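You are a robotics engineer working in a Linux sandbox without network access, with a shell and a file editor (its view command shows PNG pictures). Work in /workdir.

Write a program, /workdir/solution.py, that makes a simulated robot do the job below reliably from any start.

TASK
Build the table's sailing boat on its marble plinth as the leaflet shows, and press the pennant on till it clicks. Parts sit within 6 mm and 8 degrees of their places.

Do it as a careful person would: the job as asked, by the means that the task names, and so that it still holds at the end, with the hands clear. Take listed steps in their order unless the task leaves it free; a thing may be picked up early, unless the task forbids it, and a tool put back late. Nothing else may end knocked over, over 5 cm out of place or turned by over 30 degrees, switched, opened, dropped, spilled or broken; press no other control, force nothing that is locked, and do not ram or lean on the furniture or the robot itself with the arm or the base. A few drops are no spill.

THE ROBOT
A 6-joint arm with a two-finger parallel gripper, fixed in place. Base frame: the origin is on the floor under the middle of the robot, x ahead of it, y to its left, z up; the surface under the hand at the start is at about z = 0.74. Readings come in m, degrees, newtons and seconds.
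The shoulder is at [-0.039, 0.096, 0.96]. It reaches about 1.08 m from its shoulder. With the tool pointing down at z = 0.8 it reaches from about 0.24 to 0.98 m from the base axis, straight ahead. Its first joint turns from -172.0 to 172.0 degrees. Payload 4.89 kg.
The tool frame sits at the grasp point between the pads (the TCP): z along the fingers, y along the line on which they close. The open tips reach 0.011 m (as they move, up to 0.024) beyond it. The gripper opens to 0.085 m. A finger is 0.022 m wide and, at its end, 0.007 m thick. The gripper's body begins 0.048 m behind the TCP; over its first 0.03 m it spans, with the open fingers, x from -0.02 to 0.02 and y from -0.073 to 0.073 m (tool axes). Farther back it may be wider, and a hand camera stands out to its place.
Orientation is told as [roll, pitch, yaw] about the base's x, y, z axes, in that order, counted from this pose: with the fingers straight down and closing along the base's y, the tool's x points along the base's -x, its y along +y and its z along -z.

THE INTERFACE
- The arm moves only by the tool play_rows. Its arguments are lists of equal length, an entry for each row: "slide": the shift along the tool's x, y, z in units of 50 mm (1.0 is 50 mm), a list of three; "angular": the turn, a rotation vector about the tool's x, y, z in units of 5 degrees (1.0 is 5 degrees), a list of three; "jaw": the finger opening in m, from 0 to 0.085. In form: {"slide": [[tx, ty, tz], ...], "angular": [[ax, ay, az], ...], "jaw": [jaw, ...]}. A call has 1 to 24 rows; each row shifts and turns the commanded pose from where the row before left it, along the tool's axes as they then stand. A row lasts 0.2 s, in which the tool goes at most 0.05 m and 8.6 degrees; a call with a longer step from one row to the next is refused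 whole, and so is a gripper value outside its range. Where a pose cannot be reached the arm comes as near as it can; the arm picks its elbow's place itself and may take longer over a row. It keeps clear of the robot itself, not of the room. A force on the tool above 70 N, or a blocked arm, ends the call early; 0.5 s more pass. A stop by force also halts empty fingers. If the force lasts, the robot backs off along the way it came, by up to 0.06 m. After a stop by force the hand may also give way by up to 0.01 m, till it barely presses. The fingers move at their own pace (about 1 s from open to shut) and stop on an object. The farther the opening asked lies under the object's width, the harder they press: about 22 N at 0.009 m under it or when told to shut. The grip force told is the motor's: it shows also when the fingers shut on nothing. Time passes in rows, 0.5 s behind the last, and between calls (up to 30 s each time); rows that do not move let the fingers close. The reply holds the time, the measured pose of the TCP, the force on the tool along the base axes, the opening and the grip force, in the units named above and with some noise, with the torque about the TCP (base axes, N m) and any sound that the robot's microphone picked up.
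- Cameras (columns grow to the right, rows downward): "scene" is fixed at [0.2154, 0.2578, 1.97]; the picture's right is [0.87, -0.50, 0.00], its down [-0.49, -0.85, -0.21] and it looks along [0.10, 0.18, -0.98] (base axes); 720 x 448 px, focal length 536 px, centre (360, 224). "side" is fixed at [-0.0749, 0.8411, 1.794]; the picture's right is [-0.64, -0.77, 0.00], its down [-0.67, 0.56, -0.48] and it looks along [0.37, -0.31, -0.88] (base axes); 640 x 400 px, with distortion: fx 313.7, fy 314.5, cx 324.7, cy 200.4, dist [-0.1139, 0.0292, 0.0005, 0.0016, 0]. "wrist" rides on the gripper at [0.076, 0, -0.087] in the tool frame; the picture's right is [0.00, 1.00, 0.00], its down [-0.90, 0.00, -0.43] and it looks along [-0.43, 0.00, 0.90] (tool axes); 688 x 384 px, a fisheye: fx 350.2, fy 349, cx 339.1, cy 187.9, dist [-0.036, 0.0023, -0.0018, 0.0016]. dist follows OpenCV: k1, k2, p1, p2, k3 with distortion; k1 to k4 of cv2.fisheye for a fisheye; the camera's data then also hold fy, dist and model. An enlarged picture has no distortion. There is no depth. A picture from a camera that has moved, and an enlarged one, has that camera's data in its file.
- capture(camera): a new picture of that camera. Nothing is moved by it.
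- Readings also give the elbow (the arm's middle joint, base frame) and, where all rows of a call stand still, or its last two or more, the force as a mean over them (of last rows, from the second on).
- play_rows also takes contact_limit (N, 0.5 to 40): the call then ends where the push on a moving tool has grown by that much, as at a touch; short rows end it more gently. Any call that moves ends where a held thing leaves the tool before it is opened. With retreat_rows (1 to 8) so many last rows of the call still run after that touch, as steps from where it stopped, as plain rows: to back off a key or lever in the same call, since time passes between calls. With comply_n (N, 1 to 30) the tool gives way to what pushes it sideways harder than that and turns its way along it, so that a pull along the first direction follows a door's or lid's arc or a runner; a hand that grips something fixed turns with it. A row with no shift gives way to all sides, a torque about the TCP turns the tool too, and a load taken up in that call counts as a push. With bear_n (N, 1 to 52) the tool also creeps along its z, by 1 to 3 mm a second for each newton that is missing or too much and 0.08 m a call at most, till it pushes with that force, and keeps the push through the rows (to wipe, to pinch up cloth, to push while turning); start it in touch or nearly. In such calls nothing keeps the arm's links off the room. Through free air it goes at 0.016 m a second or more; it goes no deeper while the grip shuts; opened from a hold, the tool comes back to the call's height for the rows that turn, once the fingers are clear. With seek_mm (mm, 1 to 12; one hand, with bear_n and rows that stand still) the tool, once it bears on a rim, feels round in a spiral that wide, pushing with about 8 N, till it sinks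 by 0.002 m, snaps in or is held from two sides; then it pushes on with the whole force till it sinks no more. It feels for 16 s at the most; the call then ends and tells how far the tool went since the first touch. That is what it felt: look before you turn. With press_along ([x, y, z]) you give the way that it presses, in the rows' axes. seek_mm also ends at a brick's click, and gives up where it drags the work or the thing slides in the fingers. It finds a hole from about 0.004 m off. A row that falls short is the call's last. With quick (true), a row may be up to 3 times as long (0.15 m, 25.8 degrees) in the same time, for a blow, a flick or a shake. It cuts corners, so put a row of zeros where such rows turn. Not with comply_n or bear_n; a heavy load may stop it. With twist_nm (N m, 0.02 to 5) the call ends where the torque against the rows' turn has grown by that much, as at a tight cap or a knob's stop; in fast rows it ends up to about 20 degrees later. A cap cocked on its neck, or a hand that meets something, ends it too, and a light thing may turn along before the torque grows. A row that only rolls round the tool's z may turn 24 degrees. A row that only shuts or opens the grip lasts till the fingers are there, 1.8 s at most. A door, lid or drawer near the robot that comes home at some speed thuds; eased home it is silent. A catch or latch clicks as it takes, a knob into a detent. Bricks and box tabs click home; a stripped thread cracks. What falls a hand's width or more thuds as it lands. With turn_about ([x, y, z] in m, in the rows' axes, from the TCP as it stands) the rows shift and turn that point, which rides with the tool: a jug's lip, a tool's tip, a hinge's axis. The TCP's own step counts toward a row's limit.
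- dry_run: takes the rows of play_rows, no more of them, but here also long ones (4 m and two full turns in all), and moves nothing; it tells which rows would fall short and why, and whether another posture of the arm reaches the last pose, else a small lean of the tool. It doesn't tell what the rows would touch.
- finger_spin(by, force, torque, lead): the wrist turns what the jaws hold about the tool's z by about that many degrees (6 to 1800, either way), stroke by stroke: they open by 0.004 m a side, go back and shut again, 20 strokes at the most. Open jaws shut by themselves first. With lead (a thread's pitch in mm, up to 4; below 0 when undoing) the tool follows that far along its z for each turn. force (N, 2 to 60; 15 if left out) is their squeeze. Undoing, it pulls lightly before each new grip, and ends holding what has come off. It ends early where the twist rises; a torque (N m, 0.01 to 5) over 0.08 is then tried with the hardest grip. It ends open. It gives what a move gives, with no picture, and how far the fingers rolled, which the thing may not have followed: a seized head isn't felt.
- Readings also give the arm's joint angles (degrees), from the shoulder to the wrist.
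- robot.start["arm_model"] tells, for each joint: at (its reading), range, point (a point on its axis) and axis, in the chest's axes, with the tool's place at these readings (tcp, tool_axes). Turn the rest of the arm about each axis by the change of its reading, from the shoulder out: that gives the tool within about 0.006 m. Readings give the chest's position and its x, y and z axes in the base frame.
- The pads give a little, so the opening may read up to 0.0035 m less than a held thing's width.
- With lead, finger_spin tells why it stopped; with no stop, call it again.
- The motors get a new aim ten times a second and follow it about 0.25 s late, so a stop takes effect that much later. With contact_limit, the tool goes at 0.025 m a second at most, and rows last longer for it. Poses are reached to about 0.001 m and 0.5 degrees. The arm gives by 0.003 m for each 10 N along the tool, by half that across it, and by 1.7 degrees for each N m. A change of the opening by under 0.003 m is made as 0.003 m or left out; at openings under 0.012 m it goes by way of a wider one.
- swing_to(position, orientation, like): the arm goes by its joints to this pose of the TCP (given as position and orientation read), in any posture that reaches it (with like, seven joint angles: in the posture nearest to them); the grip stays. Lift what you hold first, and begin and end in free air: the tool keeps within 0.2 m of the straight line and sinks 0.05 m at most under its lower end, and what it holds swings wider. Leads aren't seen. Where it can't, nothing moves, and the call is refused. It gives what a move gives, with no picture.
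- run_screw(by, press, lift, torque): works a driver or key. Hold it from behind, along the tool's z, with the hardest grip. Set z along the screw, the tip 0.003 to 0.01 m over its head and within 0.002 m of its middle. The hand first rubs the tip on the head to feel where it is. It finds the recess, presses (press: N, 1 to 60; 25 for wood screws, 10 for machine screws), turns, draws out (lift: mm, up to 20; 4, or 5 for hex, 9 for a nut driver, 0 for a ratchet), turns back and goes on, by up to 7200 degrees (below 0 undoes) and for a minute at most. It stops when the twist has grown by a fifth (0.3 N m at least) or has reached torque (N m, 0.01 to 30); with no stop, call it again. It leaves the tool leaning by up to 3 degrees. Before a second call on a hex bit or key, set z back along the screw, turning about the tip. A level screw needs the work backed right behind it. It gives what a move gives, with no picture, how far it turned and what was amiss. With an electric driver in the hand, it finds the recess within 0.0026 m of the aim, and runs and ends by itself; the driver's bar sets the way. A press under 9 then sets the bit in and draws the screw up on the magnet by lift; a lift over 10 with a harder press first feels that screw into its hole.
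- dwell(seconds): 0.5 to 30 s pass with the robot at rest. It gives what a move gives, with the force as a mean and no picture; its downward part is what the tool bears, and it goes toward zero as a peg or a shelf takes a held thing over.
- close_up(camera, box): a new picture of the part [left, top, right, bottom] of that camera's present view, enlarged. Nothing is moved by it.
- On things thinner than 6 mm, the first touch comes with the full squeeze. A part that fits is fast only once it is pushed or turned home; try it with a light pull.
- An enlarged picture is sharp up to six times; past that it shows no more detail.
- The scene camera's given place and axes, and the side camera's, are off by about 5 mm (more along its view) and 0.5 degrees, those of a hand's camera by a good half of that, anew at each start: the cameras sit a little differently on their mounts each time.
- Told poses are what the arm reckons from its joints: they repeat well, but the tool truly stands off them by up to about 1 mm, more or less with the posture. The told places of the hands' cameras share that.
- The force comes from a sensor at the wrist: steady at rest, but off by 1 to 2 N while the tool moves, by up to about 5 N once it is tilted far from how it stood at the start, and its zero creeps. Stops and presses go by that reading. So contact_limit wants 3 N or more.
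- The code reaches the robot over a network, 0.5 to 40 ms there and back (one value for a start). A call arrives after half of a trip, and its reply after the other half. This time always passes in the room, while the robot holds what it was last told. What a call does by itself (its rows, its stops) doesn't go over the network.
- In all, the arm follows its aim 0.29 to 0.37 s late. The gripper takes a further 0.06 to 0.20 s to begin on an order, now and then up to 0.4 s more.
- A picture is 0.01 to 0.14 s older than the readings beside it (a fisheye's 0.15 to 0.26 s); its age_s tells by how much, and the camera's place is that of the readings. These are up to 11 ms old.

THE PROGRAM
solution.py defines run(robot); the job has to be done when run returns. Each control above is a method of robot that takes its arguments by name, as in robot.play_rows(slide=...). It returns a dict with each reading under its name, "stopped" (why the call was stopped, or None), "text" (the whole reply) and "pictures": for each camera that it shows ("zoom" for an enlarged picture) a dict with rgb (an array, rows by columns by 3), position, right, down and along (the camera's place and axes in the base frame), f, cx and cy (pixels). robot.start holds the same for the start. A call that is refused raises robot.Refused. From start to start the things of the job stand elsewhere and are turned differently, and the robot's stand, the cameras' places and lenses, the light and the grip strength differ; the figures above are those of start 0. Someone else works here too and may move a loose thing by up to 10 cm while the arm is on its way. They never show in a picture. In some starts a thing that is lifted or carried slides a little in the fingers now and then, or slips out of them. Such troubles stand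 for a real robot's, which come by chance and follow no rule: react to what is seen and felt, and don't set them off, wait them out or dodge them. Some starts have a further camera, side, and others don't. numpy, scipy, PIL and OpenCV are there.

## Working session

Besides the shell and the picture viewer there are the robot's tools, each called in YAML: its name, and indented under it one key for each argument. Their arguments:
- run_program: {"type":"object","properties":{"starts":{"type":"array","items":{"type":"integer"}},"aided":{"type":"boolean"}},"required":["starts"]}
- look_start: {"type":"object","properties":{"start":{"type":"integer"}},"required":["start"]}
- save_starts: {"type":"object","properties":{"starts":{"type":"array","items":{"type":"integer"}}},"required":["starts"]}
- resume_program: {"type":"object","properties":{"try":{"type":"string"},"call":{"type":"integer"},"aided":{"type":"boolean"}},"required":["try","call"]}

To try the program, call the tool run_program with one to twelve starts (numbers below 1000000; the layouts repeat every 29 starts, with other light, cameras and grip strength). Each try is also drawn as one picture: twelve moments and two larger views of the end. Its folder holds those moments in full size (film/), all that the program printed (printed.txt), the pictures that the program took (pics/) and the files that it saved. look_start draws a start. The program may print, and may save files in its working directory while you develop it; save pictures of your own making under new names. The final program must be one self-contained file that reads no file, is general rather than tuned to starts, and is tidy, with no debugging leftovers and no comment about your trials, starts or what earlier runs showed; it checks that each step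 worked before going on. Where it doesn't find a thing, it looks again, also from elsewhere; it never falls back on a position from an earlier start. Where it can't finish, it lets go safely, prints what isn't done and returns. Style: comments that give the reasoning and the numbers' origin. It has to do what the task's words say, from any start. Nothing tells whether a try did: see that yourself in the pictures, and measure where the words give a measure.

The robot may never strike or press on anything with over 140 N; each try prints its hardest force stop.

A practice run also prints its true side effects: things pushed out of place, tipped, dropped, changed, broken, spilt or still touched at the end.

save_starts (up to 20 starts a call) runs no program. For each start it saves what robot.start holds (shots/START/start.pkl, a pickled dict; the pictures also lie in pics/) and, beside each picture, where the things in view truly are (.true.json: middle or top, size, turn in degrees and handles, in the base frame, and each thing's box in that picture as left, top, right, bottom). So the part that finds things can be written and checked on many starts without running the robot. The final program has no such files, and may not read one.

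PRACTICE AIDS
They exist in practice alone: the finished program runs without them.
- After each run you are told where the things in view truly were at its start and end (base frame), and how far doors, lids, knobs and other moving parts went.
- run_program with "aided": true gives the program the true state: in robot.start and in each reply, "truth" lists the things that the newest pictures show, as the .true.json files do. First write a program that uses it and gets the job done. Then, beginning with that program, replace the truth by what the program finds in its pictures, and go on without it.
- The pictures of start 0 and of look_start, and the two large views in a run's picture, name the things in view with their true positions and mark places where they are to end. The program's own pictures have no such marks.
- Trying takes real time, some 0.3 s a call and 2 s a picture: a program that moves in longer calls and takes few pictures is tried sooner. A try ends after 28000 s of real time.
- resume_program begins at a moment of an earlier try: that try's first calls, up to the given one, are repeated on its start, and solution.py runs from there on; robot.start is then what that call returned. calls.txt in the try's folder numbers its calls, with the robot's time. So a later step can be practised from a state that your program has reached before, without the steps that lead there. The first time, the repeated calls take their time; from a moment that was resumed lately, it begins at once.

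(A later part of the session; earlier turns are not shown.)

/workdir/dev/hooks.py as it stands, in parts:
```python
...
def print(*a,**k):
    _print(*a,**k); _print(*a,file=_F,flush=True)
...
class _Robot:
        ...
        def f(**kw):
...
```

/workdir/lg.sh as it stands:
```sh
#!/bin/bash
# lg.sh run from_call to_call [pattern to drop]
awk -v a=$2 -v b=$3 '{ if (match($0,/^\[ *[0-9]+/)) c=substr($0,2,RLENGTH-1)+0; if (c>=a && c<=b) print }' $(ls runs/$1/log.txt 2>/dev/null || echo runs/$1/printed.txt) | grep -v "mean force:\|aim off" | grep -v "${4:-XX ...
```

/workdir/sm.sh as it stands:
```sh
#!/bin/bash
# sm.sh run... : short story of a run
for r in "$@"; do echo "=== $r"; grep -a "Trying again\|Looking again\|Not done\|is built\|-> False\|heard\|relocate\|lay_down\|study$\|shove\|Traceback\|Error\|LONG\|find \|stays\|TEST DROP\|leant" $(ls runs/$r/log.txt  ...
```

run_program:
  starts: [68,69,70,71,72,73,74,75,76,77,87,88]
  aided: true

```text
start 68: the program ran to its end; ended at 761 s after 487 calls; force stops 0; side effects: none; picture: runs/040_start68/film.png
truly, at the start (base frame, m): boat hull middle [0.524, 0.6, 0.771], turned -34.0 degrees; blue cabin middle [0.718, 0.371, 0.75], turned -40.0 degrees; red lifebuoy middle [0.182, 0.46, 0.745], turned 142.0 degrees; steering wheel middle [0.365, 0.774, 0.748], turned 179.0 degrees; boat rudder middle [0.368, 0.334, 0.746], turned -159.0 degrees; blue mizzen sail middle [0.243, 0.632, 0.816], turned -45.0 degrees; orange jib sail middle [0.589, 0.185, 0.83], turned -81.0 degrees; white main sail middle [0.278, 0.695, 0.846], turned -45.0 degrees; red pennant middle [0.525, 0.14, 0.781], turned -81.0 degrees; fittings block middle [0.553, 0.188, 0.76], turned -81.0 degrees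; marble plinth middle [0.463, 0.463, 0.763], turned -45.0 degrees
truly, at the end (base frame, m): boat hull middle [0.47, 0.456, 0.801], turned -45.0 degrees; blue cabin middle [0.465, 0.461, 0.826], turned -45.0 degrees; red lifebuoy middle [0.52, 0.406, 0.822], turned 45.0 degrees; steering wheel middle [0.421, 0.507, 0.825], turned -45.0 degrees; boat rudder middle [0.355, 0.573, 0.81], turned -45.0 degrees; blue mizzen sail middle [0.378, 0.55, 0.861], turned -45.0 degrees; orange jib sail middle [0.527, 0.399, 0.876], turned -45.0 degrees; white main sail middle [0.446, 0.482, 0.892], turned -45.0 degrees; red pennant middle [0.465, 0.464, 0.991], turned -46.0 degrees
The boat is built, and its pennant has clicked.

start 69: the program ran to its end; ended at 752 s after 476 calls; force stops 1, the hardest at 70 N; side effects: none; picture: runs/040_start69/film.png
truly, at the start (base frame, m): boat hull middle [0.271, 0.76, 0.771], turned 4.0 degrees; blue cabin middle [0.772, 0.579, 0.75], turned -73.0 degrees; red lifebuoy middle [0.073, 0.641, 0.745], turned 155.0 degrees; steering wheel middle [0.062, 0.817, 0.748], turned 64.0 degrees; boat rudder middle [0.434, 0.69, 0.761], turned -7.0 degrees; blue mizzen sail middle [-0.038, 0.563, 0.816], turned 18.0 degrees; orange jib sail middle [0.589, 0.636, 0.83], turned -5.0 degrees; white main sail middle [-0.079, 0.623, 0.846], turned 18.0 degrees; red pennant middle [0.616, 0.563, 0.781], turned -5.0 degrees; marble plinth middle [0.25, 0.655, 0.763], turned 0.0 degrees; sail block middle [-0.077, 0.587, 0.755], turned 18.0 degrees
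truly, at the end (base frame, m): boat hull middle [0.26, 0.655, 0.801], turned 0.0 degrees; blue cabin middle [0.253, 0.655, 0.826], turned 0.0 degrees; red lifebuoy middle [0.33, 0.655, 0.822], turned -1.0 degrees; steering wheel middle [0.189, 0.655, 0.825], turned 0.0 degrees; boat rudder middle [0.095, 0.656, 0.81], turned 0.0 degrees; blue mizzen sail middle [0.128, 0.656, 0.861], turned 0.0 degrees; orange jib sail middle [0.34, 0.655, 0.876], turned 0.0 degrees; white main sail middle [0.225, 0.655, 0.892], turned 0.0 degrees; red pennant middle [0.251, 0.656, 0.991], turned -1.0 degrees
Trying again, as the arm stopped in row 11: the force on the tool passed its limit at 70 N (the readings are from after the stop); the commanded pose is now the measured one.
Trying again, as the jib was not as it had been seen.
The boat is built, and its pennant has clicked.

start 70: the program ran to its end; ended at 761 s after 458 calls; force stops 0; side effects: none; picture: runs/040_start70/film.png
truly, at the start (base frame, m): boat hull middle [0.666, 0.569, 0.771], turned 142.0 degrees; blue cabin middle [0.875, -0.001, 0.75], turned 39.0 degrees; red lifebuoy middle [0.322, 0.781, 0.745], turned 133.0 degrees; steering wheel middle [0.39, 0.717, 0.748], turned -1.0 degrees; boat rudder middle [0.621, 0.217, 0.761], turned 130.0 degrees; blue mizzen sail middle [0.328, 0.508, 0.816], turned -54.0 degrees; orange jib sail middle [0.832, 0.323, 0.83], turned -15.0 degrees; white main sail middle [0.373, 0.566, 0.846], turned -54.0 degrees; red pennant middle [0.846, 0.246, 0.781], turned -15.0 degrees; fittings block middle [0.814, 0.292, 0.76], turned -15.0 degrees
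truly, at the end (base frame, m): boat hull middle [0.576, 0.421, 0.801], turned -45.0 degrees; blue cabin middle [0.57, 0.426, 0.826], turned -45.0 degrees; red lifebuoy middle [0.624, 0.372, 0.822], turned 46.0 degrees; steering wheel middle [0.526, 0.471, 0.825], turned -45.0 degrees; boat rudder middle [0.46, 0.537, 0.81], turned -45.0 degrees; blue mizzen sail middle [0.483, 0.514, 0.861], turned -45.0 degrees; orange jib sail middle [0.633, 0.364, 0.876], turned -45.0 degrees; white main sail middle [0.551, 0.446, 0.892], turned -45.0 degrees; red pennant middle [0.57, 0.427, 0.991], turned -45.0 degrees
Trying again, as the jib needs another hold.
The boat is built, and its pennant has clicked.

start 71: the program ran to its end; ended at 758 s after 472 calls; force stops 0; side effects: none; picture: runs/040_start71/film.png
truly, at the start (base frame, m): boat hull middle [0.591, 0.212, 0.771], turned 87.0 degrees; blue cabin middle [0.542, -0.244, 0.75], turned 168.0 degrees; red lifebuoy middle [0.801, 0.338, 0.745], turned 53.0 degrees; steering wheel middle [0.797, 0.566, 0.748], turned 14.0 degrees; boat rudder middle [0.871, 0.08, 0.746], turned -16.0 degrees; blue mizzen sail middle [0.603, 0.468, 0.816], turned -81.0 degrees; orange jib sail middle [0.694, -0.114, 0.83], turned -84.0 degrees; white main sail middle [0.669, 0.499, 0.846], turned -81.0 degrees; red pennant middle [0.628, -0.155, 0.781], turned -84.0 degrees; fittings block middle [0.659, -0.109, 0.76], turned -84.0 degrees
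truly, at the end (base frame, m): boat hull middle [0.705, 0.191, 0.801], turned -90.0 degrees; blue cabin middle [0.705, 0.198, 0.826], turned -90.0 degrees; red lifebuoy middle [0.705, 0.12, 0.822], turned 0.0 degrees; steering wheel middle [0.704, 0.261, 0.825], turned -90.0 degrees; boat rudder middle [0.704, 0.355, 0.81], turned -90.0 degrees; blue mizzen sail middle [0.704, 0.322, 0.861], turned -90.0 degrees; orange jib sail middle [0.705, 0.11, 0.876], turned -90.0 degrees; white main sail middle [0.704, 0.225, 0.892], turned -90.0 degrees; red pennant middle [0.704, 0.199, 0.991], turned -90.0 degrees
Trying again, as the wheel needs another hold.
The boat is built, and its pennant has clicked.

start 72: the program ran to its end; ended at 765 s after 493 calls; force stops 0; side effects: none; picture: runs/040_start72/film.png
truly, at the start (base frame, m): boat hull middle [0.34, 0.442, 0.771], turned -51.0 degrees; blue cabin middle [0.717, 0.485, 0.75], turned 20.0 degrees; red lifebuoy middle [0.184, 0.734, 0.745], turned -19.0 degrees; steering wheel middle [0.11, 0.706, 0.748], turned -73.0 degrees; boat rudder middle [0.603, 0.529, 0.746], turned 54.0 degrees; blue mizzen sail middle [0.299, 0.8, 0.816], turned -33.0 degrees; orange jib sail middle [0.688, 0.377, 0.83], turned -44.0 degrees; white main sail middle [0.319, 0.869, 0.846], turned -33.0 degrees; red pennant middle [0.664, 0.303, 0.781], turned -44.0 degrees; fittings block middle [0.658, 0.358, 0.76], turned -44.0 degrees
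truly, at the end (base frame, m): boat hull middle [0.435, 0.562, 0.801], turned -45.0 degrees; blue cabin middle [0.43, 0.566, 0.826], turned -46.0 degrees; red lifebuoy middle [0.485, 0.512, 0.822], turned -135.0 degrees; steering wheel middle [0.385, 0.612, 0.825], turned -45.0 degrees; boat rudder middle [0.319, 0.678, 0.81], turned -45.0 degrees; blue mizzen sail middle [0.342, 0.655, 0.861], turned -45.0 degrees; orange jib sail middle [0.492, 0.505, 0.876], turned -45.0 degrees; white main sail middle [0.411, 0.587, 0.892], turned -45.0 degrees; red pennant middle [0.429, 0.568, 0.991], turned -45.0 degrees
The boat is built, and its pennant has clicked.

start 73: the program ran to its end; ended at 834 s after 514 calls; force stops 0; side effects: none; picture: runs/040_start73/film.png
truly, at the start (base frame, m): boat hull middle [0.336, 0.804, 0.771], turned -42.0 degrees; blue cabin middle [0.682, 0.417, 0.75], turned 71.0 degrees; red lifebuoy middle [0.12, 0.641, 0.745], turned -80.0 degrees; steering wheel middle [0.072, 0.604, 0.748], turned 129.0 degrees; boat rudder middle [0.548, 0.219, 0.746], turned 179.0 degrees; blue mizzen sail middle [0.095, 0.797, 0.816], turned -35.0 degrees; orange jib sail middle [0.574, 0.51, 0.83], turned -39.0 degrees; white main sail middle [0.119, 0.866, 0.846], turned -35.0 degrees; red pennant middle [0.557, 0.434, 0.781], turned -39.0 degrees; fittings block middle [0.546, 0.488, 0.76], turned -39.0 degrees
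truly, at the end (base frame, m): boat hull middle [0.293, 0.632, 0.801], turned -45.0 degrees; blue cabin middle [0.288, 0.637, 0.826], turned -45.0 degrees; red lifebuoy middle [0.342, 0.583, 0.822], turned 45.0 degrees; steering wheel middle [0.244, 0.682, 0.825], turned -45.0 degrees; boat rudder middle [0.178, 0.749, 0.81], turned -45.0 degrees; blue mizzen sail middle [0.2, 0.725, 0.861], turned -45.0 degrees; orange jib sail middle [0.35, 0.575, 0.876], turned -45.0 degrees; white main sail middle [0.269, 0.657, 0.892], turned -45.0 degrees; red pennant middle [0.288, 0.639, 0.991], turned -45.0 degrees
Trying again, as the cabin was not as it had been seen.
The boat is built, and its pennant has clicked.

start 74: the program ran to its end; ended at 792 s after 517 calls; force stops 0; side effects: none; picture: runs/040_start74/film.png
truly, at the start (base frame, m): boat hull middle [0.678, -0.548, 0.771], turned -141.0 degrees; blue cabin middle [0.442, -0.639, 0.75], turned -92.0 degrees; red lifebuoy middle [0.589, -0.133, 0.745], turned 62.0 degrees; steering wheel middle [0.617, -0.204, 0.748], turned 34.0 degrees; boat rudder middle [0.508, -0.536, 0.746], turned 81.0 degrees; blue mizzen sail middle [0.86, -0.204, 0.816], turned -118.0 degrees; orange jib sail middle [0.369, -0.506, 0.83], turned -127.0 degrees; white main sail middle [0.931, -0.219, 0.846], turned -118.0 degrees; red pennant middle [0.293, -0.491, 0.781], turned -127.0 degrees; fittings block middle [0.347, -0.478, 0.76], turned -127.0 degrees
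truly, at the end (base frame, m): boat hull middle [0.632, -0.364, 0.801], turned -135.0 degrees; blue cabin middle [0.637, -0.359, 0.826], turned -135.0 degrees; red lifebuoy middle [0.582, -0.414, 0.822], turned 135.0 degrees; steering wheel middle [0.682, -0.314, 0.825], turned -135.0 degrees; boat rudder middle [0.749, -0.249, 0.81], turned -135.0 degrees; blue mizzen sail middle [0.726, -0.271, 0.861], turned -135.0 degrees; orange jib sail middle [0.575, -0.421, 0.876], turned -135.0 degrees; white main sail middle [0.657, -0.34, 0.892], turned -135.0 degrees; red pennant middle [0.639, -0.359, 0.991], turned -135.0 degrees; fittings block middle [0.347, -0.477, 0.76], turned -127.0 degrees
Trying again, as the wheel has slipped out of the fingers.
The boat is built, and its pennant has clicked.

start 75: the program ran to its end; ended at 834 s after 534 calls; force stops 0; side effects: none; picture: runs/040_start75/film.png
truly, at the start (base frame, m): boat hull middle [0.715, 0.504, 0.771], turned 147.0 degrees; blue cabin middle [0.733, 0.128, 0.75], turned 90.0 degrees; red lifebuoy middle [0.14, 0.95, 0.745], turned -60.0 degrees; steering wheel middle [0.215, 0.864, 0.748], turned 82.0 degrees; boat rudder middle [0.82, 0.238, 0.746], turned -40.0 degrees; blue mizzen sail middle [0.261, 0.628, 0.816], turned -14.0 degrees; orange jib sail middle [0.657, 0.297, 0.83], turned -71.0 degrees; white main sail middle [0.259, 0.701, 0.846], turned -14.0 degrees; red pennant middle [0.602, 0.241, 0.781], turned -71.0 degrees; sail block middle [0.242, 0.669, 0.755], turned -14.0 degrees; marble plinth middle [0.463, 0.534, 0.763], turned -45.0 degrees
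truly, at the end (base frame, m): boat hull middle [0.47, 0.527, 0.801], turned -45.0 degrees; blue cabin middle [0.465, 0.531, 0.826], turned -45.0 degrees; red lifebuoy middle [0.519, 0.477, 0.822], turned 134.0 degrees; steering wheel middle [0.421, 0.577, 0.825], turned -45.0 degrees; boat rudder middle [0.355, 0.643, 0.81], turned -45.0 degrees; blue mizzen sail middle [0.378, 0.62, 0.861], turned -45.0 degrees; orange jib sail middle [0.527, 0.469, 0.876], turned -45.0 degrees; white main sail middle [0.446, 0.552, 0.892], turned -45.0 degrees; red pennant middle [0.464, 0.533, 0.991], turned -46.0 degrees
The boat is built, and its pennant has clicked.

start 76: the program ran to its end; ended at 915 s after 577 calls; force stops 0; side effects: none; picture: runs/040_start76/film.png
truly, at the start (base frame, m): boat hull middle [0.454, 0.776, 0.771], turned 145.0 degrees; blue cabin middle [0.839, 0.268, 0.75], turned -60.0 degrees; red lifebuoy middle [0.314, 0.548, 0.745], turned -128.0 degrees; steering wheel middle [0.124, 0.687, 0.748], turned -67.0 degrees; boat rudder middle [0.33, 0.456, 0.746], turned -46.0 degrees; blue mizzen sail middle [0.233, 0.726, 0.816], turned -46.0 degrees; orange jib sail middle [0.722, 0.458, 0.83], turned -35.0 degrees; white main sail middle [0.27, 0.789, 0.846], turned -46.0 degrees; red pennant middle [0.71, 0.382, 0.781], turned -35.0 degrees; fittings block middle [0.695, 0.435, 0.76], turned -35.0 degrees
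truly, at the end (base frame, m): boat hull middle [0.47, 0.527, 0.801], turned -45.0 degrees; blue cabin middle [0.465, 0.532, 0.826], turned -45.0 degrees; red lifebuoy middle [0.521, 0.477, 0.822], turned -44.0 degrees; steering wheel middle [0.42, 0.576, 0.825], turned -45.0 degrees; boat rudder middle [0.353, 0.642, 0.81], turned -45.0 degrees; blue mizzen sail middle [0.376, 0.619, 0.861], turned -45.0 degrees; orange jib sail middle [0.528, 0.471, 0.876], turned -45.0 degrees; white main sail middle [0.445, 0.551, 0.892], turned -45.0 degrees; red pennant middle [0.463, 0.533, 0.991], turned -44.0 degrees
Trying again, as the cabin has slipped out of the fingers.
Trying again, as the rudder has slipped out of the fingers.
Trying again, as the rudder has slipped out of the fingers.
Trying again, as the rudder needs another hold.
Trying again, as the rudder has slipped out of the fingers.
The boat is built, and its pennant has clicked.

start 77: the program ran to its end; ended at 1091 s after 676 calls; force stops 0; side effects: none; picture: runs/040_start77/film.png
truly, at the start (base frame, m): boat hull middle [0.487, 0.682, 0.771], turned -49.0 degrees; blue cabin middle [0.773, 0.444, 0.75], turned -77.0 degrees; red lifebuoy middle [0.278, 0.901, 0.745], turned 9.0 degrees; steering wheel middle [0.277, 0.487, 0.748], turned -126.0 degrees; boat rudder middle [0.399, 0.298, 0.746], turned -87.0 degrees; blue mizzen sail middle [0.15, 0.621, 0.816], turned -74.0 degrees; orange jib sail middle [0.622, 0.252, 0.83], turned -26.0 degrees; white main sail middle [0.212, 0.66, 0.846], turned -74.0 degrees; red pennant middle [0.622, 0.175, 0.781], turned -26.0 degrees; fittings block middle [0.599, 0.225, 0.76], turned -26.0 degrees; marble plinth middle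 [0.428, 0.499, 0.763], turned -45.0 degrees
truly, at the end (base frame, m): boat hull middle [0.435, 0.491, 0.801], turned -45.0 degrees; blue cabin middle [0.43, 0.497, 0.826], turned -46.0 degrees; red lifebuoy middle [0.485, 0.441, 0.822], turned -45.0 degrees; steering wheel middle [0.385, 0.542, 0.825], turned -45.0 degrees; boat rudder middle [0.32, 0.608, 0.81], turned -45.0 degrees; blue mizzen sail middle [0.343, 0.585, 0.861], turned -45.0 degrees; orange jib sail middle [0.494, 0.436, 0.876], turned -45.0 degrees; white main sail middle [0.411, 0.516, 0.892], turned -45.0 degrees; red pennant middle [0.429, 0.498, 0.991], turned -45.0 degrees
Trying again, as the wheel has slipped out of the fingers.
Trying again, as the wheel has slipped out of the fingers.
Trying again, as the mizzen was not as it had been seen.
Trying again, as the jib was not as it had been seen.
Trying again, as the jib has slipped out of the fingers.
Trying again, as the main sail was not as it had been seen.
The boat is built, and its pennant has clicked.

start 87: the program ran to its end; ended at 919 s after 573 calls; force stops 0; side effects: none; picture: runs/040_start87/film.png
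truly, at the start (base frame, m): boat hull middle [0.327, 0.724, 0.771], turned 126.0 degrees; blue cabin middle [0.787, 0.045, 0.75], turned -19.0 degrees; red lifebuoy middle [0.023, 0.821, 0.745], turned -62.0 degrees; steering wheel middle [0.055, 0.67, 0.748], turned 14.0 degrees; boat rudder middle [0.67, 0.378, 0.746], turned -53.0 degrees; blue mizzen sail middle [0.242, 0.52, 0.816], turned -34.0 degrees; orange jib sail middle [0.656, 0.205, 0.83], turned -33.0 degrees; white main sail middle [0.265, 0.589, 0.846], turned -34.0 degrees; red pennant middle [0.647, 0.128, 0.781], turned -33.0 degrees; fittings block middle [0.63, 0.181, 0.76], turned -33.0 degrees
truly, at the end (base frame, m): boat hull middle [0.435, 0.42, 0.801], turned -45.0 degrees; blue cabin middle [0.43, 0.426, 0.826], turned -44.0 degrees; red lifebuoy middle [0.483, 0.37, 0.822], turned -45.0 degrees; steering wheel middle [0.385, 0.47, 0.825], turned -45.0 degrees; boat rudder middle [0.319, 0.537, 0.81], turned -45.0 degrees; blue mizzen sail middle [0.341, 0.513, 0.861], turned -45.0 degrees; orange jib sail middle [0.491, 0.363, 0.876], turned -45.0 degrees; white main sail middle [0.411, 0.446, 0.892], turned -45.0 degrees; red pennant middle [0.43, 0.428, 0.991], turned -45.0 degrees
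Trying again, as the lifebuoy has slipped out of the fingers.
The boat is built, and its pennant has clicked.

start 88: the program ran to its end; ended at 983 s after 637 calls; force stops 0; side effects: none; picture: runs/040_start88/film.png
truly, at the start (base frame, m): boat hull middle [0.595, 0.483, 0.771], turned -43.0 degrees; blue cabin middle [0.818, 0.195, 0.75], turned -177.0 degrees; red lifebuoy middle [0.307, 0.844, 0.745], turned 47.0 degrees; steering wheel middle [0.354, 0.399, 0.748], turned 8.0 degrees; boat rudder middle [0.636, 0.54, 0.746], turned -39.0 degrees; blue mizzen sail middle [0.359, 0.635, 0.816], turned -32.0 degrees; orange jib sail middle [0.666, 0.212, 0.83], turned -53.0 degrees; white main sail middle [0.379, 0.706, 0.846], turned -32.0 degrees; red pennant middle [0.63, 0.143, 0.781], turned -53.0 degrees; fittings block middle [0.633, 0.198, 0.76], turned -53.0 degrees; marble plinth middle [0.499, 0.428, 0.763], turned -45.0 degrees
truly, at the end (base frame, m): boat hull middle [0.506, 0.421, 0.801], turned -45.0 degrees; blue cabin middle [0.5, 0.425, 0.826], turned -45.0 degrees; red lifebuoy middle [0.556, 0.371, 0.822], turned -135.0 degrees; steering wheel middle [0.456, 0.47, 0.825], turned -45.0 degrees; boat rudder middle [0.389, 0.536, 0.81], turned -45.0 degrees; blue mizzen sail middle [0.412, 0.513, 0.861], turned -45.0 degrees; orange jib sail middle [0.564, 0.365, 0.876], turned -45.0 degrees; white main sail middle [0.481, 0.445, 0.892], turned -45.0 degrees; red pennant middle [0.499, 0.426, 0.991], turned -45.0 degrees
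Trying again, as the lifebuoy needs another hold.
Trying again, as the lifebuoy needs another hold.
Trying again, as the wheel has slipped out of the fingers.
Trying again, as the wheel has slipped out of the fingers.
The boat is built, and its pennant has clicked.
```

```bash
cd /workdir; ./sm.sh 040_start69; n=$(grep -a "passed its limit" runs/040_start69/log.txt | head -1 | sed 's/^\[ *\([0-9]*\).*/\1/'); echo call $n; ./lg.sh 040_start69 $((n-14)) $((n+16)) | cut -c1-220
```

```text
=== 040_start69
Trying again, as the arm stopped in row 11: the force on the tool passed its limit at 70 N (the readings are from after the stop)
[292   477]   relocate jib
[299   490]    measure -> False
[307   508]    measure -> False
[307   508]    find fittings block
Trying again, as the jib was not as it had been seen.
[444   703]  . 2  [ 267.3  655.6 1026.5] F [-0.7, -1.6, 15.2] w 0.0 heard: snap stops so far: 1, the hardest at 70 N
The boat is built, and its pennant has clicked.
call 287
[273   450]    . 24 4 [164.4 653.8 932.1] F [-1.6, -1.0, 2.4] w 0.0104 
[274   452]    . 5 4 [164.4 653.8 929.6] F [-1.7, -1.3, 3.0] w 0.0104 TOUCH 5
[274   452]   enter -> True
[274   452]  lower -> True
[274   452]  release
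[276   455]   measure mizzen
[279   460]    fit#93 mizzen q=0.98 d=0.07 moved [-1.21 -0.03  0.15] [ 0.16 -2.19  0.01] err [-0.04  0.17  0.1 ]
[279   460]   measure -> True
[279   460] DONE mizzen [-1.21 -0.03  0.15] [ 0.16 -2.19  0.01] cpu 67 pics 42
[279   460] measure cabin
[282   465]  fit#94 cabin q=0.82 d=0.23 moved [0.21 0.07 0.23] [-0.04  0.   -0.08] err [ 0.78 -0.15  0.  ]
[282   465]  fit#95 cabin q=0.76 d=0.30 moved [ 0.  0. -0.] [-0.  0.  0.] err [ 0.78 -0.15  0.  ]
[282   465]  fit#96 cabin q=0.69 d=0.43 moved [0.01 0.   0.01] [-0.02 -0.02  0.02] err [ 0.77 -0.15  0.  ]
[282   465]  fit#97 cabin q=0.76 d=0.36 moved [ 0.   -0.01 -0.01] [-0.01  0.02 -0.02] err [ 0.77 -0.15  0.  ]
[282   465] measure -> True
[282   465] measure lifebuoy
[285   468]  fit#98 lifebuoy q=0.85 d=0.07 moved [0.21 0.5  0.31] [-0.22  0.43 -0.19] err [1.01 0.17 0.43]
[285   468] measure -> True
[285   468] build jib
[285   468]  refresh
[286   468]  presence asse 0.59/0.5, asse 0.60/1.0, asse 0.67/0.1
[286   468]  pick jib
[286   468]   route
[286   468]   route -> hull w 0.008 tcp [ 1.56  0.   30.84] z [-0.17  0.   -0.98] 0.3s
[287   472]   . 12  [589.7 646.4 922.7] F [-2.4, 0.7, 0.7] w 0.0196 stops so far: 1, the hardest at 70 N stopped in row 11: the force on the tool passed its limit at 70 N
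Trying again, as the arm stopped in row 11: the force on the tool passed its limit at 70 N (the readings are from after the stop); the commanded pose is now the measured 
[287   472]  refresh
[289   473]  presence asse 0.60/1.0, asse 0.59/1.0, asse 0.15/0.7
[289   473]  pick jib
[289   473]   route
[289   473]   route -> hull w 0.008 tcp [ 7.    0.   41.98] z [ 0.  0. -1.] 0.1s
[292   477]   fit#99 jib q=0.06 d=0.74 moved [ 0.   -0.07  0.  ] [-0.07  0.01 -0.11] err [-48.07  11.97  -0.39]
[292   477]   relocate jib
[292   477]    measure jib 0.008
[299   490]     fit#100 jib q=0.01 d=0.97 moved [-0.01  0.19 -0.01] [-0.04 -0.11 -0.11] err [-48.18  12.22  -0.47]
[299   490]     fit#101 jib q=0.01 d=0.97 moved [ 0.08 -0.26  0.37] [0.59 0.18 0.1 ] err [-47.93  10.96   5.07]
[299   490]     fit#102 jib q=0.01 d=0.97 moved [-0.05 -0.13 -0.15] [ 0.45 -0.21  0.19] err [-48.41  11.24   9.34]
[299   490]     fit#103 jib q=0.01 d=0.97 moved [ 0.05 -0.12 -0.29] [ 0.39 -0.12 -0.01] err [-48.21  11.4   -5.76]
[299   490]     fit#104 jib q=0.01 d=0.98 moved [-0.2   0.23 -0.31] [-0.19 -0.34  0.24] err [-48.59  12.27  15.11]
[299   490]    measure -> False
[299   490]    measure fittings block 0.008
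```

View /workdir/runs/040_start69/film.png

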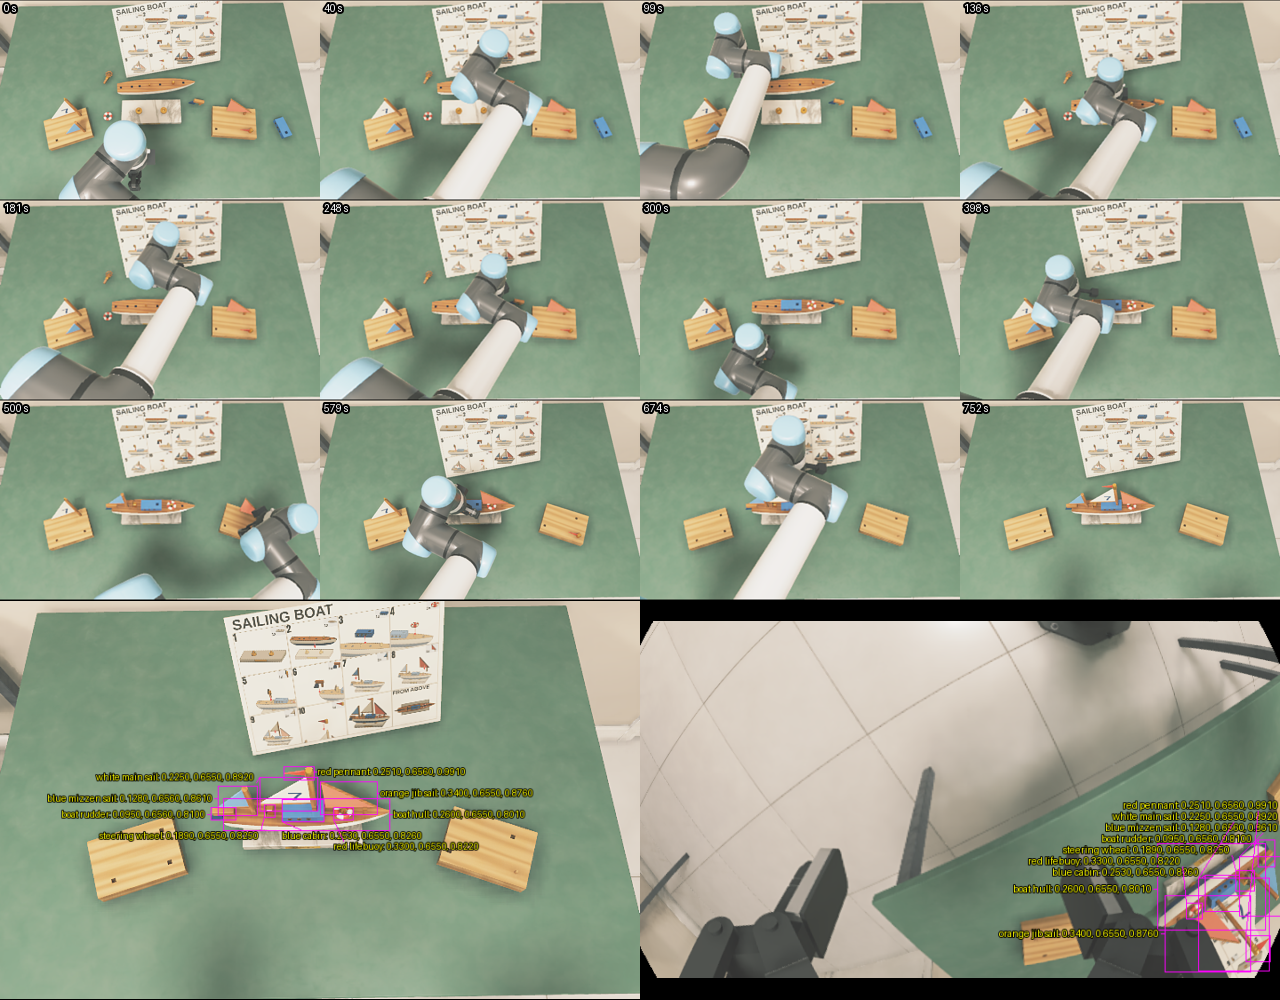

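```bash
cd /workdir && cat src/30_hand.py src/32_arm_model.py src/50_room.py
```

```text
# --------------------------------------------------------------------------- the hand and the arm

def finger_reach(jaw):
    """How far the tips stand beyond the TCP. They swing on links, from 0.011 m when open to
    0.024 m when shut, and an arc of radius 0.057 m passes through these two figures."""
    sine = jaw / 2 / 0.057 - 0.096
    return 0.024 - 0.057 * (1 - np.sqrt(1 - sine ** 2))


@lru_cache(maxsize=None)
def hand_shape(jaw_mm):
    """The hand as its camera sees it, a little too large, to mask what it hides."""
    half, tip = jaw_mm / 2, finger_reach(jaw_mm / 1000) * 1000
    solids = [box((-39, 39), (-40, 40), (-140, -62))]
    finger = [box((-12.5, 12.5), (half - 0.5, half + 9), (tip - 40, tip + 1.5)),
              np.vstack([box((-15, 15), (half + 4, half + 14), (tip - 20,)),
                         box((-16, 16), (half - 2, half + 32), (tip - 58, tip - 40))]),
              np.vstack([box((-21, 21), (half - 2, half + 14), (tip - 46, tip - 34)),
                         box((-21, 21), (4, 22), (-85, -70))]),
              np.vstack([box((-15, 15), (half + 15, half + 33), (tip - 58, tip - 42)),
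                         box((-15, 15), (30, 70), (-100, -80))])]
    solids += [points * (1, side, 1) for side in (-1, 1) for points in finger]
    return Shape([(points, "hand") for points in solids])


# The arm's sizes, from the axes and points in robot.start["arm_model"].
SHOULDER = np.array([0.06, 0.0, 0.96])
UPPER_ARM, FOREARM, WRIST_OUT, WRIST_ON, WRIST_TO_TCP = 0.425, 0.392, 0.134, 0.1, 0.2421
# The hand's camera in the tool frame, as the task gives it; the columns are right, down, along.
CAMERA = pose((0.076, 0, -0.087)) @ turn("y", -25.5) @ turn("z", 90)
LINK_RADII = np.array([0.085, 0.07, 0.075, 0.055, 0.06, 0.06, 0.044])     # read off pictures
LINK_BALLS = (3, 10, 3, 12, 6, 5, 9)
CAP = 0.04        # the wrist's three motor housings stand out backward from their joints
# The joints' ranges with a reserve. The elbow and the wrist also keep away from their stretched
# postures, in which a short row would need a long swing. The first two joints are limited by
# the robot's body behind the shoulder, whose extent was mapped with dry_run.
JOINT_LOW = np.array([-88, -30, 14, -50, 25, -171])
JOINT_HIGH = np.array([118, 105, 155, 255, 146, 171])


def joints_for(tool):
    """The six joint angles for a pose of the TCP, in the elbow-up posture; None if out of reach."""
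    along = tool[:3, 2]
    wrist = tool[:3, 3] - WRIST_TO_TCP * along - SHOULDER
    out = np.hypot(wrist[0], wrist[1])
    if out < WRIST_OUT + 0.05:
        return None
    base = np.arctan2(wrist[1], wrist[0]) - np.arcsin(WRIST_OUT / out)
    ahead = np.array([np.cos(base), np.sin(base), 0.0])
    sideways = np.arcsin(np.clip(along[0] * ahead[1] - along[1] * ahead[0], -1, 1))
    pitch = np.arctan2(-along @ ahead, -along[2])
    reach = wrist @ ahead - WRIST_ON * np.cos(pitch)
    rise = wrist[2] + WRIST_ON * np.sin(pitch)
    cosine = (reach ** 2 + rise ** 2 - UPPER_ARM ** 2 - FOREARM ** 2) / (2 * UPPER_ARM * FOREARM)
    if abs(cosine) > 1:
        return None
    elbow = np.arccos(cosine)
    lift = np.arctan2(reach, rise) - np.arctan2(np.sin(elbow), UPPER_ARM / FOREARM + cosine)
    rest = np.sin(pitch) * UP - np.cos(pitch) * ahead
    roll = np.arctan2(-tool[:3, 1] @ rest, tool[:3, 0] @ rest)
    joints = np.degrees([base, lift, elbow, lift + elbow - pitch, np.pi / 2 + sideways, roll])
    if joints[0] > 108 + 3.6 * joints[1]:     # turned left and leaning back, the arm meets the body
        return None
    return joints if np.all((joints >= JOINT_LOW) & (joints <= JOINT_HIGH)) else None


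def posture(joints):
    """The pose of the TCP, and the two ends of each link's middle line, from shoulder to hand."""
    base, lift, elbow, bend, swivel, roll = np.radians(joints)
    ahead = np.array([np.cos(base), np.sin(base), 0.0])
    left = np.array([-ahead[1], ahead[0], 0.0])
    pitch = lift + elbow - bend
    onward = np.cos(pitch) * ahead - np.sin(pitch) * UP
    down = -np.cos(pitch) * UP - np.sin(pitch) * ahead
    along = down * np.sin(swivel) + left * np.cos(swivel)
    across = left * np.sin(swivel) - down * np.cos(swivel)
    axes = np.array([np.sin(roll) * across - np.cos(roll) * onward,
                     np.cos(roll) * across + np.sin(roll) * onward, along]).T
    knee = SHOULDER + UPPER_ARM * (np.sin(lift) * ahead + np.cos(lift) * UP)
    cuff = knee + FOREARM * (np.sin(lift + elbow) * ahead + np.cos(lift + elbow) * UP)
    wrist = cuff + WRIST_OUT * left + WRIST_ON * onward
    out = WRIST_OUT * left
    links = np.array([(SHOULDER, SHOULDER + out), (SHOULDER + out, knee + out), (knee + out, knee),
                      (knee, cuff), (cuff - CAP * left, cuff + out),
                      (cuff + out - CAP * onward, wrist),
                      (wrist - CAP * along, wrist + 0.135 * along)])
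    return pose(wrist + WRIST_TO_TCP * along, axes), links


def arm_balls(links):
    """The arm as balls along its links: their middles and radii, from shoulder to hand."""
    link = np.repeat(np.arange(len(LINK_BALLS)), LINK_BALLS)
    share = np.concatenate([np.linspace(0, 1, count) for count in LINK_BALLS])[:, None]
    return links[link, 0] * (1 - share) + links[link, 1] * share, LINK_RADII[link]


TIP_BOXES = 3         # the first boxes below make up the fingertip, which is known exactly
BOX_DOUBT = np.array([0, 0, 0, 1, 2, 2, 3, 3, 3]) / 1000


@lru_cache(maxsize=None)
def hand_boxes(jaw_mm):
    """Boxes round the hand in the tool frame: their middles and half sizes, for the side y > 0."""
    half, tip = jaw_mm / 2, finger_reach(jaw_mm / 1000) * 1000
    spans = np.array([
        [(-11, 11), (half, half + 7.5), (tip - 38, tip)],           # the pad
        [(-8, 8), (half, half + 11), (tip - 38, tip - 7)],          # its backing, in two steps
        [(-8, 8), (half, half + 16), (tip - 38, tip - 15)],
        [(-14, 14), (half, half + 24), (tip - 52, tip - 28)],       # the knuckles
        [(-20, 20), (min(half, half / 2 + 6), half + 31), (tip - 72, tip - 38)],
        [(-20, 20), (-64, 64), (-102, -48)],                        # the palm and the links
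        [(60, 104), (-17, 17), (-122, -77)],                        # the camera
        [(30, 75), (-8, 8), (-146, -100)],                          # its bracket
        [(-58, -30), (-18, 18), (-137, -83)],                       # the box at the back
    ], float) / 1000
    return spans.mean(2), np.ptp(spans, axis=2) / 2


# --------------------------------------------------------------------------- keeping clear

FAR = 0.04        # gaps wider than this need not be known


def hand_gap(points, jaw, not_for_tips=None):
    """How near points, given in the tool frame, come to the hand."""
    middles, halves = (array.astype(np.float32) for array in hand_boxes(round(jaw * 1000)))
    x, y, z = points.T
    near = ((z < 0.024 + FAR) & (z > -0.15 - FAR) & (np.abs(x - 0.023) < 0.081 + FAR)
            & (np.abs(y) < 0.074 + FAR))
    points = points[near]
    points[:, 1] = np.abs(points[:, 1])
    outside = np.maximum(np.abs(points[:, None] - middles) - halves, 0)
    squares = np.einsum("pbk,pbk->pb", outside, outside)
    if not_for_tips is not None:
        squares[not_for_tips[near], :TIP_BOXES] = 1
    return float((np.sqrt(squares.min(0, initial=1)) - BOX_DOUBT).min())


def box_heights(tools, jaw):
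    """The height of the lowest corner of each of the hand's boxes, for one or many tool poses."""
    middles, halves = hand_boxes(round(jaw * 1000))
    up = tools[..., 2, :3].copy()
    up[..., 1] = -np.abs(up[..., 1])
    return tools[..., 2, 3:] + up @ middles.T - np.abs(up) @ halves.T - BOX_DOUBT


class Room:
    """The free space above a floor and round some bodies, for an arm with a given hand."""

    def __init__(self, bodies, floor=TABLE):
        points = np.vstack([np.zeros(3), *[apply(place, shape.cloud) for shape, place in bodies]])
        self.points, self.floor = points.astype(np.float32), floor
        self.tree = cKDTree(points, balanced_tree=False, compact_nodes=False)

    def gap(self, joints, jaw, load=None, support=None):
        """The least gap left by the arm, the hand, and a load given as points in the tool frame.

        The fingertips have to come very near to what a part stands on. If the height of that
        support is given, it is for the caller to keep them above it.
        """
        tool, links = posture(joints)
        balls, radii = arm_balls(links)
        frame = tool.astype(np.float32)
        gaps = [FAR, hand_gap((self.points - frame[:3, 3]) @ frame[:3, :3], jaw,
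                              support and self.points[:, 2] < support + 0.001)]
        away = np.minimum(self.tree.query(balls, distance_upper_bound=0.11)[0], balls[:, 2] - TABLE)
        gaps.append((away - radii).min())
        # The camera stands out far enough to meet the forearm.
        lens = apply(tool, CAMERA[:3, 3])
        gaps.append(np.linalg.norm(balls[:sum(LINK_BALLS[:5])] - lens, axis=1).min() - 0.08)
        gaps.append(box_heights(tool, jaw)[TIP_BOXES if support else 0:].min() - self.floor)
        if load is not None:
            points = apply(tool, load)
            gaps += [self.tree.query(points, distance_upper_bound=FAR)[0].min() - 0.001,
                     points[:, 2].min() - self.floor]
        return min(gaps)

    def path(self, start, goal, jaw, load=None):
        """Tool poses, a row apart, that lead from one posture to another; or None."""
        rows = self.plain_path(start, goal, jaw, load)
        if rows is None:
            out, back = (self.way_out(joints, jaw, load) for joints in (start, goal))
            if out and back:
                middle = self.plain_path(joints_for(out[-1]), joints_for(back[-1]), jaw, load)
                rows = middle and out + middle + back[::-1]
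        return rows

    def way_out(self, joints, jaw, load):
        """Tool poses that lead from under or between things into the open; None if there is no way.

        The search spreads where there is most room, in steps too short to jump over anything.
        """
        tool, gap = posture(joints)[0], self.gap(joints, jaw, load)
        least = min(gap - 0.0005, 0.001)
        trails, queue = {(0, 0, 0): [tool]}, [(0.0, gap, (0, 0, 0))]
        while queue and len(trails) < 5000:
            _, gap, cell = heappop(queue)
            if gap > 0.02:
                return trails[cell]
            for step in (*np.eye(3, dtype=int), *-np.eye(3, dtype=int)):
                near = tuple(cell + step)
                if near not in trails:
                    trails[near] = trails[cell] + [shifted(tool, 0.004 * np.array(near))]
                    joints = joints_for(trails[near][-1])
                    if joints is not None and (gap := self.gap(joints, jaw, load)) > least:
                        onward = np.linalg.norm(near) + near[2]       # outward and upward first
                        heappush(queue, (-gap - 0.0001 * onward, gap, near))
        return None

    def plain_path(self, start, goal, jaw, load):
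        """A way that is straight in the joints, if need be between postures right above its ends.

        Near an end it may be as tight as the end itself is.
        """
        ends = [(posture(joints)[0], self.gap(joints, jaw, load)) for joints in (start, goal)]
        lever = 0.12 if load is None else max(0.12, np.linalg.norm(load, axis=1).max())

        def apart(first, second):
            shift, swing = difference(first, second)
            return shift + np.radians(swing) * lever

        @lru_cache(maxsize=None)
        def leg(first, second, straight, margin):
            corners, change = (posture(first)[0], posture(second)[0]), np.subtract(second, first)

            def pose_at(share):
                return between(*corners, share) if straight else posture(first + change * share)[0]

            rows, share, tool, joints = [], 0.0, corners[0], first
            while share < 1 and first != second:
                gap = self.gap(joints, jaw, load)
                funnels = [own - 0.001 + min(0.08, 8 * margin) * apart(tool, end)
                           for end, own in ends]
                if gap < min(margin, *funnels):
                    return None
                # Rows are shorter where it is tight, and within their 0.05 m and 8.6 degrees.
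                probe, stride = pose_at(share + 0.01), 2.2 * max(gap, 0.002) ** 1.15
                shift, swing = difference(tool, probe)
                pace = max(shift / 0.043, swing / 7.5, apart(tool, probe) / stride)
                share = min(1.0, share + 0.01 / max(pace, 1e-6))
                tool = pose_at(share)
                joints = joints_for(tool) if straight else first + change * share
                if joints is None:
                    return None
                rows.append(tool)
            return rows + rows[-1:]       # a rest keeps the corner sharp

        ways = [[(tuple(first), tuple(second), straight) for first, second, straight
                 in ((start, out, True), (out, back, False), (back, goal, True))]
                for out, back in product(lifted(start), lifted(goal))]
        ways.sort(key=lambda way: sum(travel(first, second) for first, second, _ in way))
        for margin, way in product((0.025, 0.012, 0.005), ways):
            if all(leg(*one, margin) is not None for one in (way[-1], *way)):
                return [row for one in way for row in leg(*one, margin)][:-1] or [ends[1][0]]
        return None


def travel(first, second):
    """Roughly how many metres the hand goes from one posture to another."""
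    levers = 0.6, 0.6, 0.45, 0.25, 0.25, 0.12       # about how far the hand is from each joint
    return float(np.linalg.norm(np.radians(np.subtract(second, first)) * levers))


def lifted(joints):
    """A posture, and others above it or behind its tool, drawn in where they are out of reach."""
    tool = posture(joints)[0]
    upright = pose(tool[:3, 3]) @ tipping(tool[:3, 2], -UP) @ pose(rotation=tool[:3, :3])
    inward = unit((SHOULDER - tool[:3, 3]) * (1, 1, 0))
    wanted = [shifted(tool, height * UP) for height in (0.04, 0.09, 0.16, 0.25)]
    wanted += [tool @ pose((0, 0, -0.08)), shifted(tool, 0.1 * inward + 0.04 * UP)]
    wanted += [shifted(upright, height * UP) for height in (0.15, 0.3)]
    found = [joints]
    for one in wanted:
        options = (joints_for(shifted(one, inward * way)) for way in np.arange(0, 0.4, 0.03))
        found += islice((option for option in options if option is not None), 1)
    return found
```

```bash
cd /workdir && ls runs/040_start69/pics | grep -E "^2(7|8|9)[0-9]_|^3[01][0-9]_" | tr '\n' ' '; grep -a "presence asse" runs/040_start69/log.txt | cut -c1-160; python - <<'E'
from PIL import Image
import glob
fs=[f for f in sorted(glob.glob('runs/040_start69/pics/*scene.png'),key=lambda f:int(f.split('/')[-1].split('_')[0])) if 240<int(f.split('/')[-1].split('_')[0])<330]
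print(fs)
ims=[Image.open(f).convert('RGB') for f in fs[:4]]
W,H=ims[0].size
o=Image.new('RGB',(2*W,2*H))
for k,i in enumerate(ims): o.paste(i,(k%2*W,k//2*H))
o.save('v/a.png')
E
```

```text
277_zoom.json 277_zoom.png 278_scene.json 278_scene.png 281_zoom.json 281_zoom.png 300_zoom.json 300_zoom.png 314_zoom.json 314_zoom.png 317_zoom.json 317_zoom.png [ 79   152]  presence asse 0.64/0.6, asse 0.56/0.3, asse 0.73/1.0, cabi 0.67/1.0, life 0.00/0.0, rudd 0.39/1.0, whee 0.45/0.5
[112   199]  presence asse 0.62/0.1, asse 0.63/1.0, asse 0.73/1.0, life 0.45/1.0, rudd 0.39/1.0, whee 0.41/1.0
[146   255]  presence asse 0.67/0.4, asse 0.60/1.0, asse 0.73/0.4, rudd 0.00/0.0, whee 0.40/1.0
[180   309]  presence asse 0.62/1.0, asse 0.55/0.1, asse 0.73/1.0, rudd 0.39/1.0, whee 0.00/0.0
[210   354]  presence asse 0.60/0.3, asse 0.70/0.9, asse 0.73/1.0, rudd 0.39/1.0
[245   408]  presence asse 0.60/0.8, asse 0.00/0.0, asse 0.73/1.0
[286   468]  presence asse 0.59/0.5, asse 0.60/1.0, asse 0.67/0.1
[289   473]  presence asse 0.60/1.0, asse 0.59/1.0, asse 0.15/0.7
[310   513]     presence asse 0.70/1.0, asse 0.59/1.0, asse 0.42/1.0
[313   520]      presence asse 0.69/1.0
[313   520]      presence asse 0.56/1.0
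[313   520]      presence asse 0.48/1.0
[313   520]      presence asse 0.41/1.0
[313   520]     presence asse 0.41/1.0, asse 0.69/1.0
[320   529]  presence asse 0.60/1.0, asse 0.59/1.0, asse 0.73/0.7
[357   578]  presence asse 0.52/0.4, asse 0.64/0.7, asse 0.76/1.0
[398   639]  presence asse 0.59/0.0, sail 0.63/1.0, asse 0.76/1.0
['runs/040_start69/pics/241_scene.png', 'runs/040_start69/pics/278_scene.png', 'runs/040_start69/pics/321_scene.png', 'runs/040_start69/pics/324_scene.png']
```

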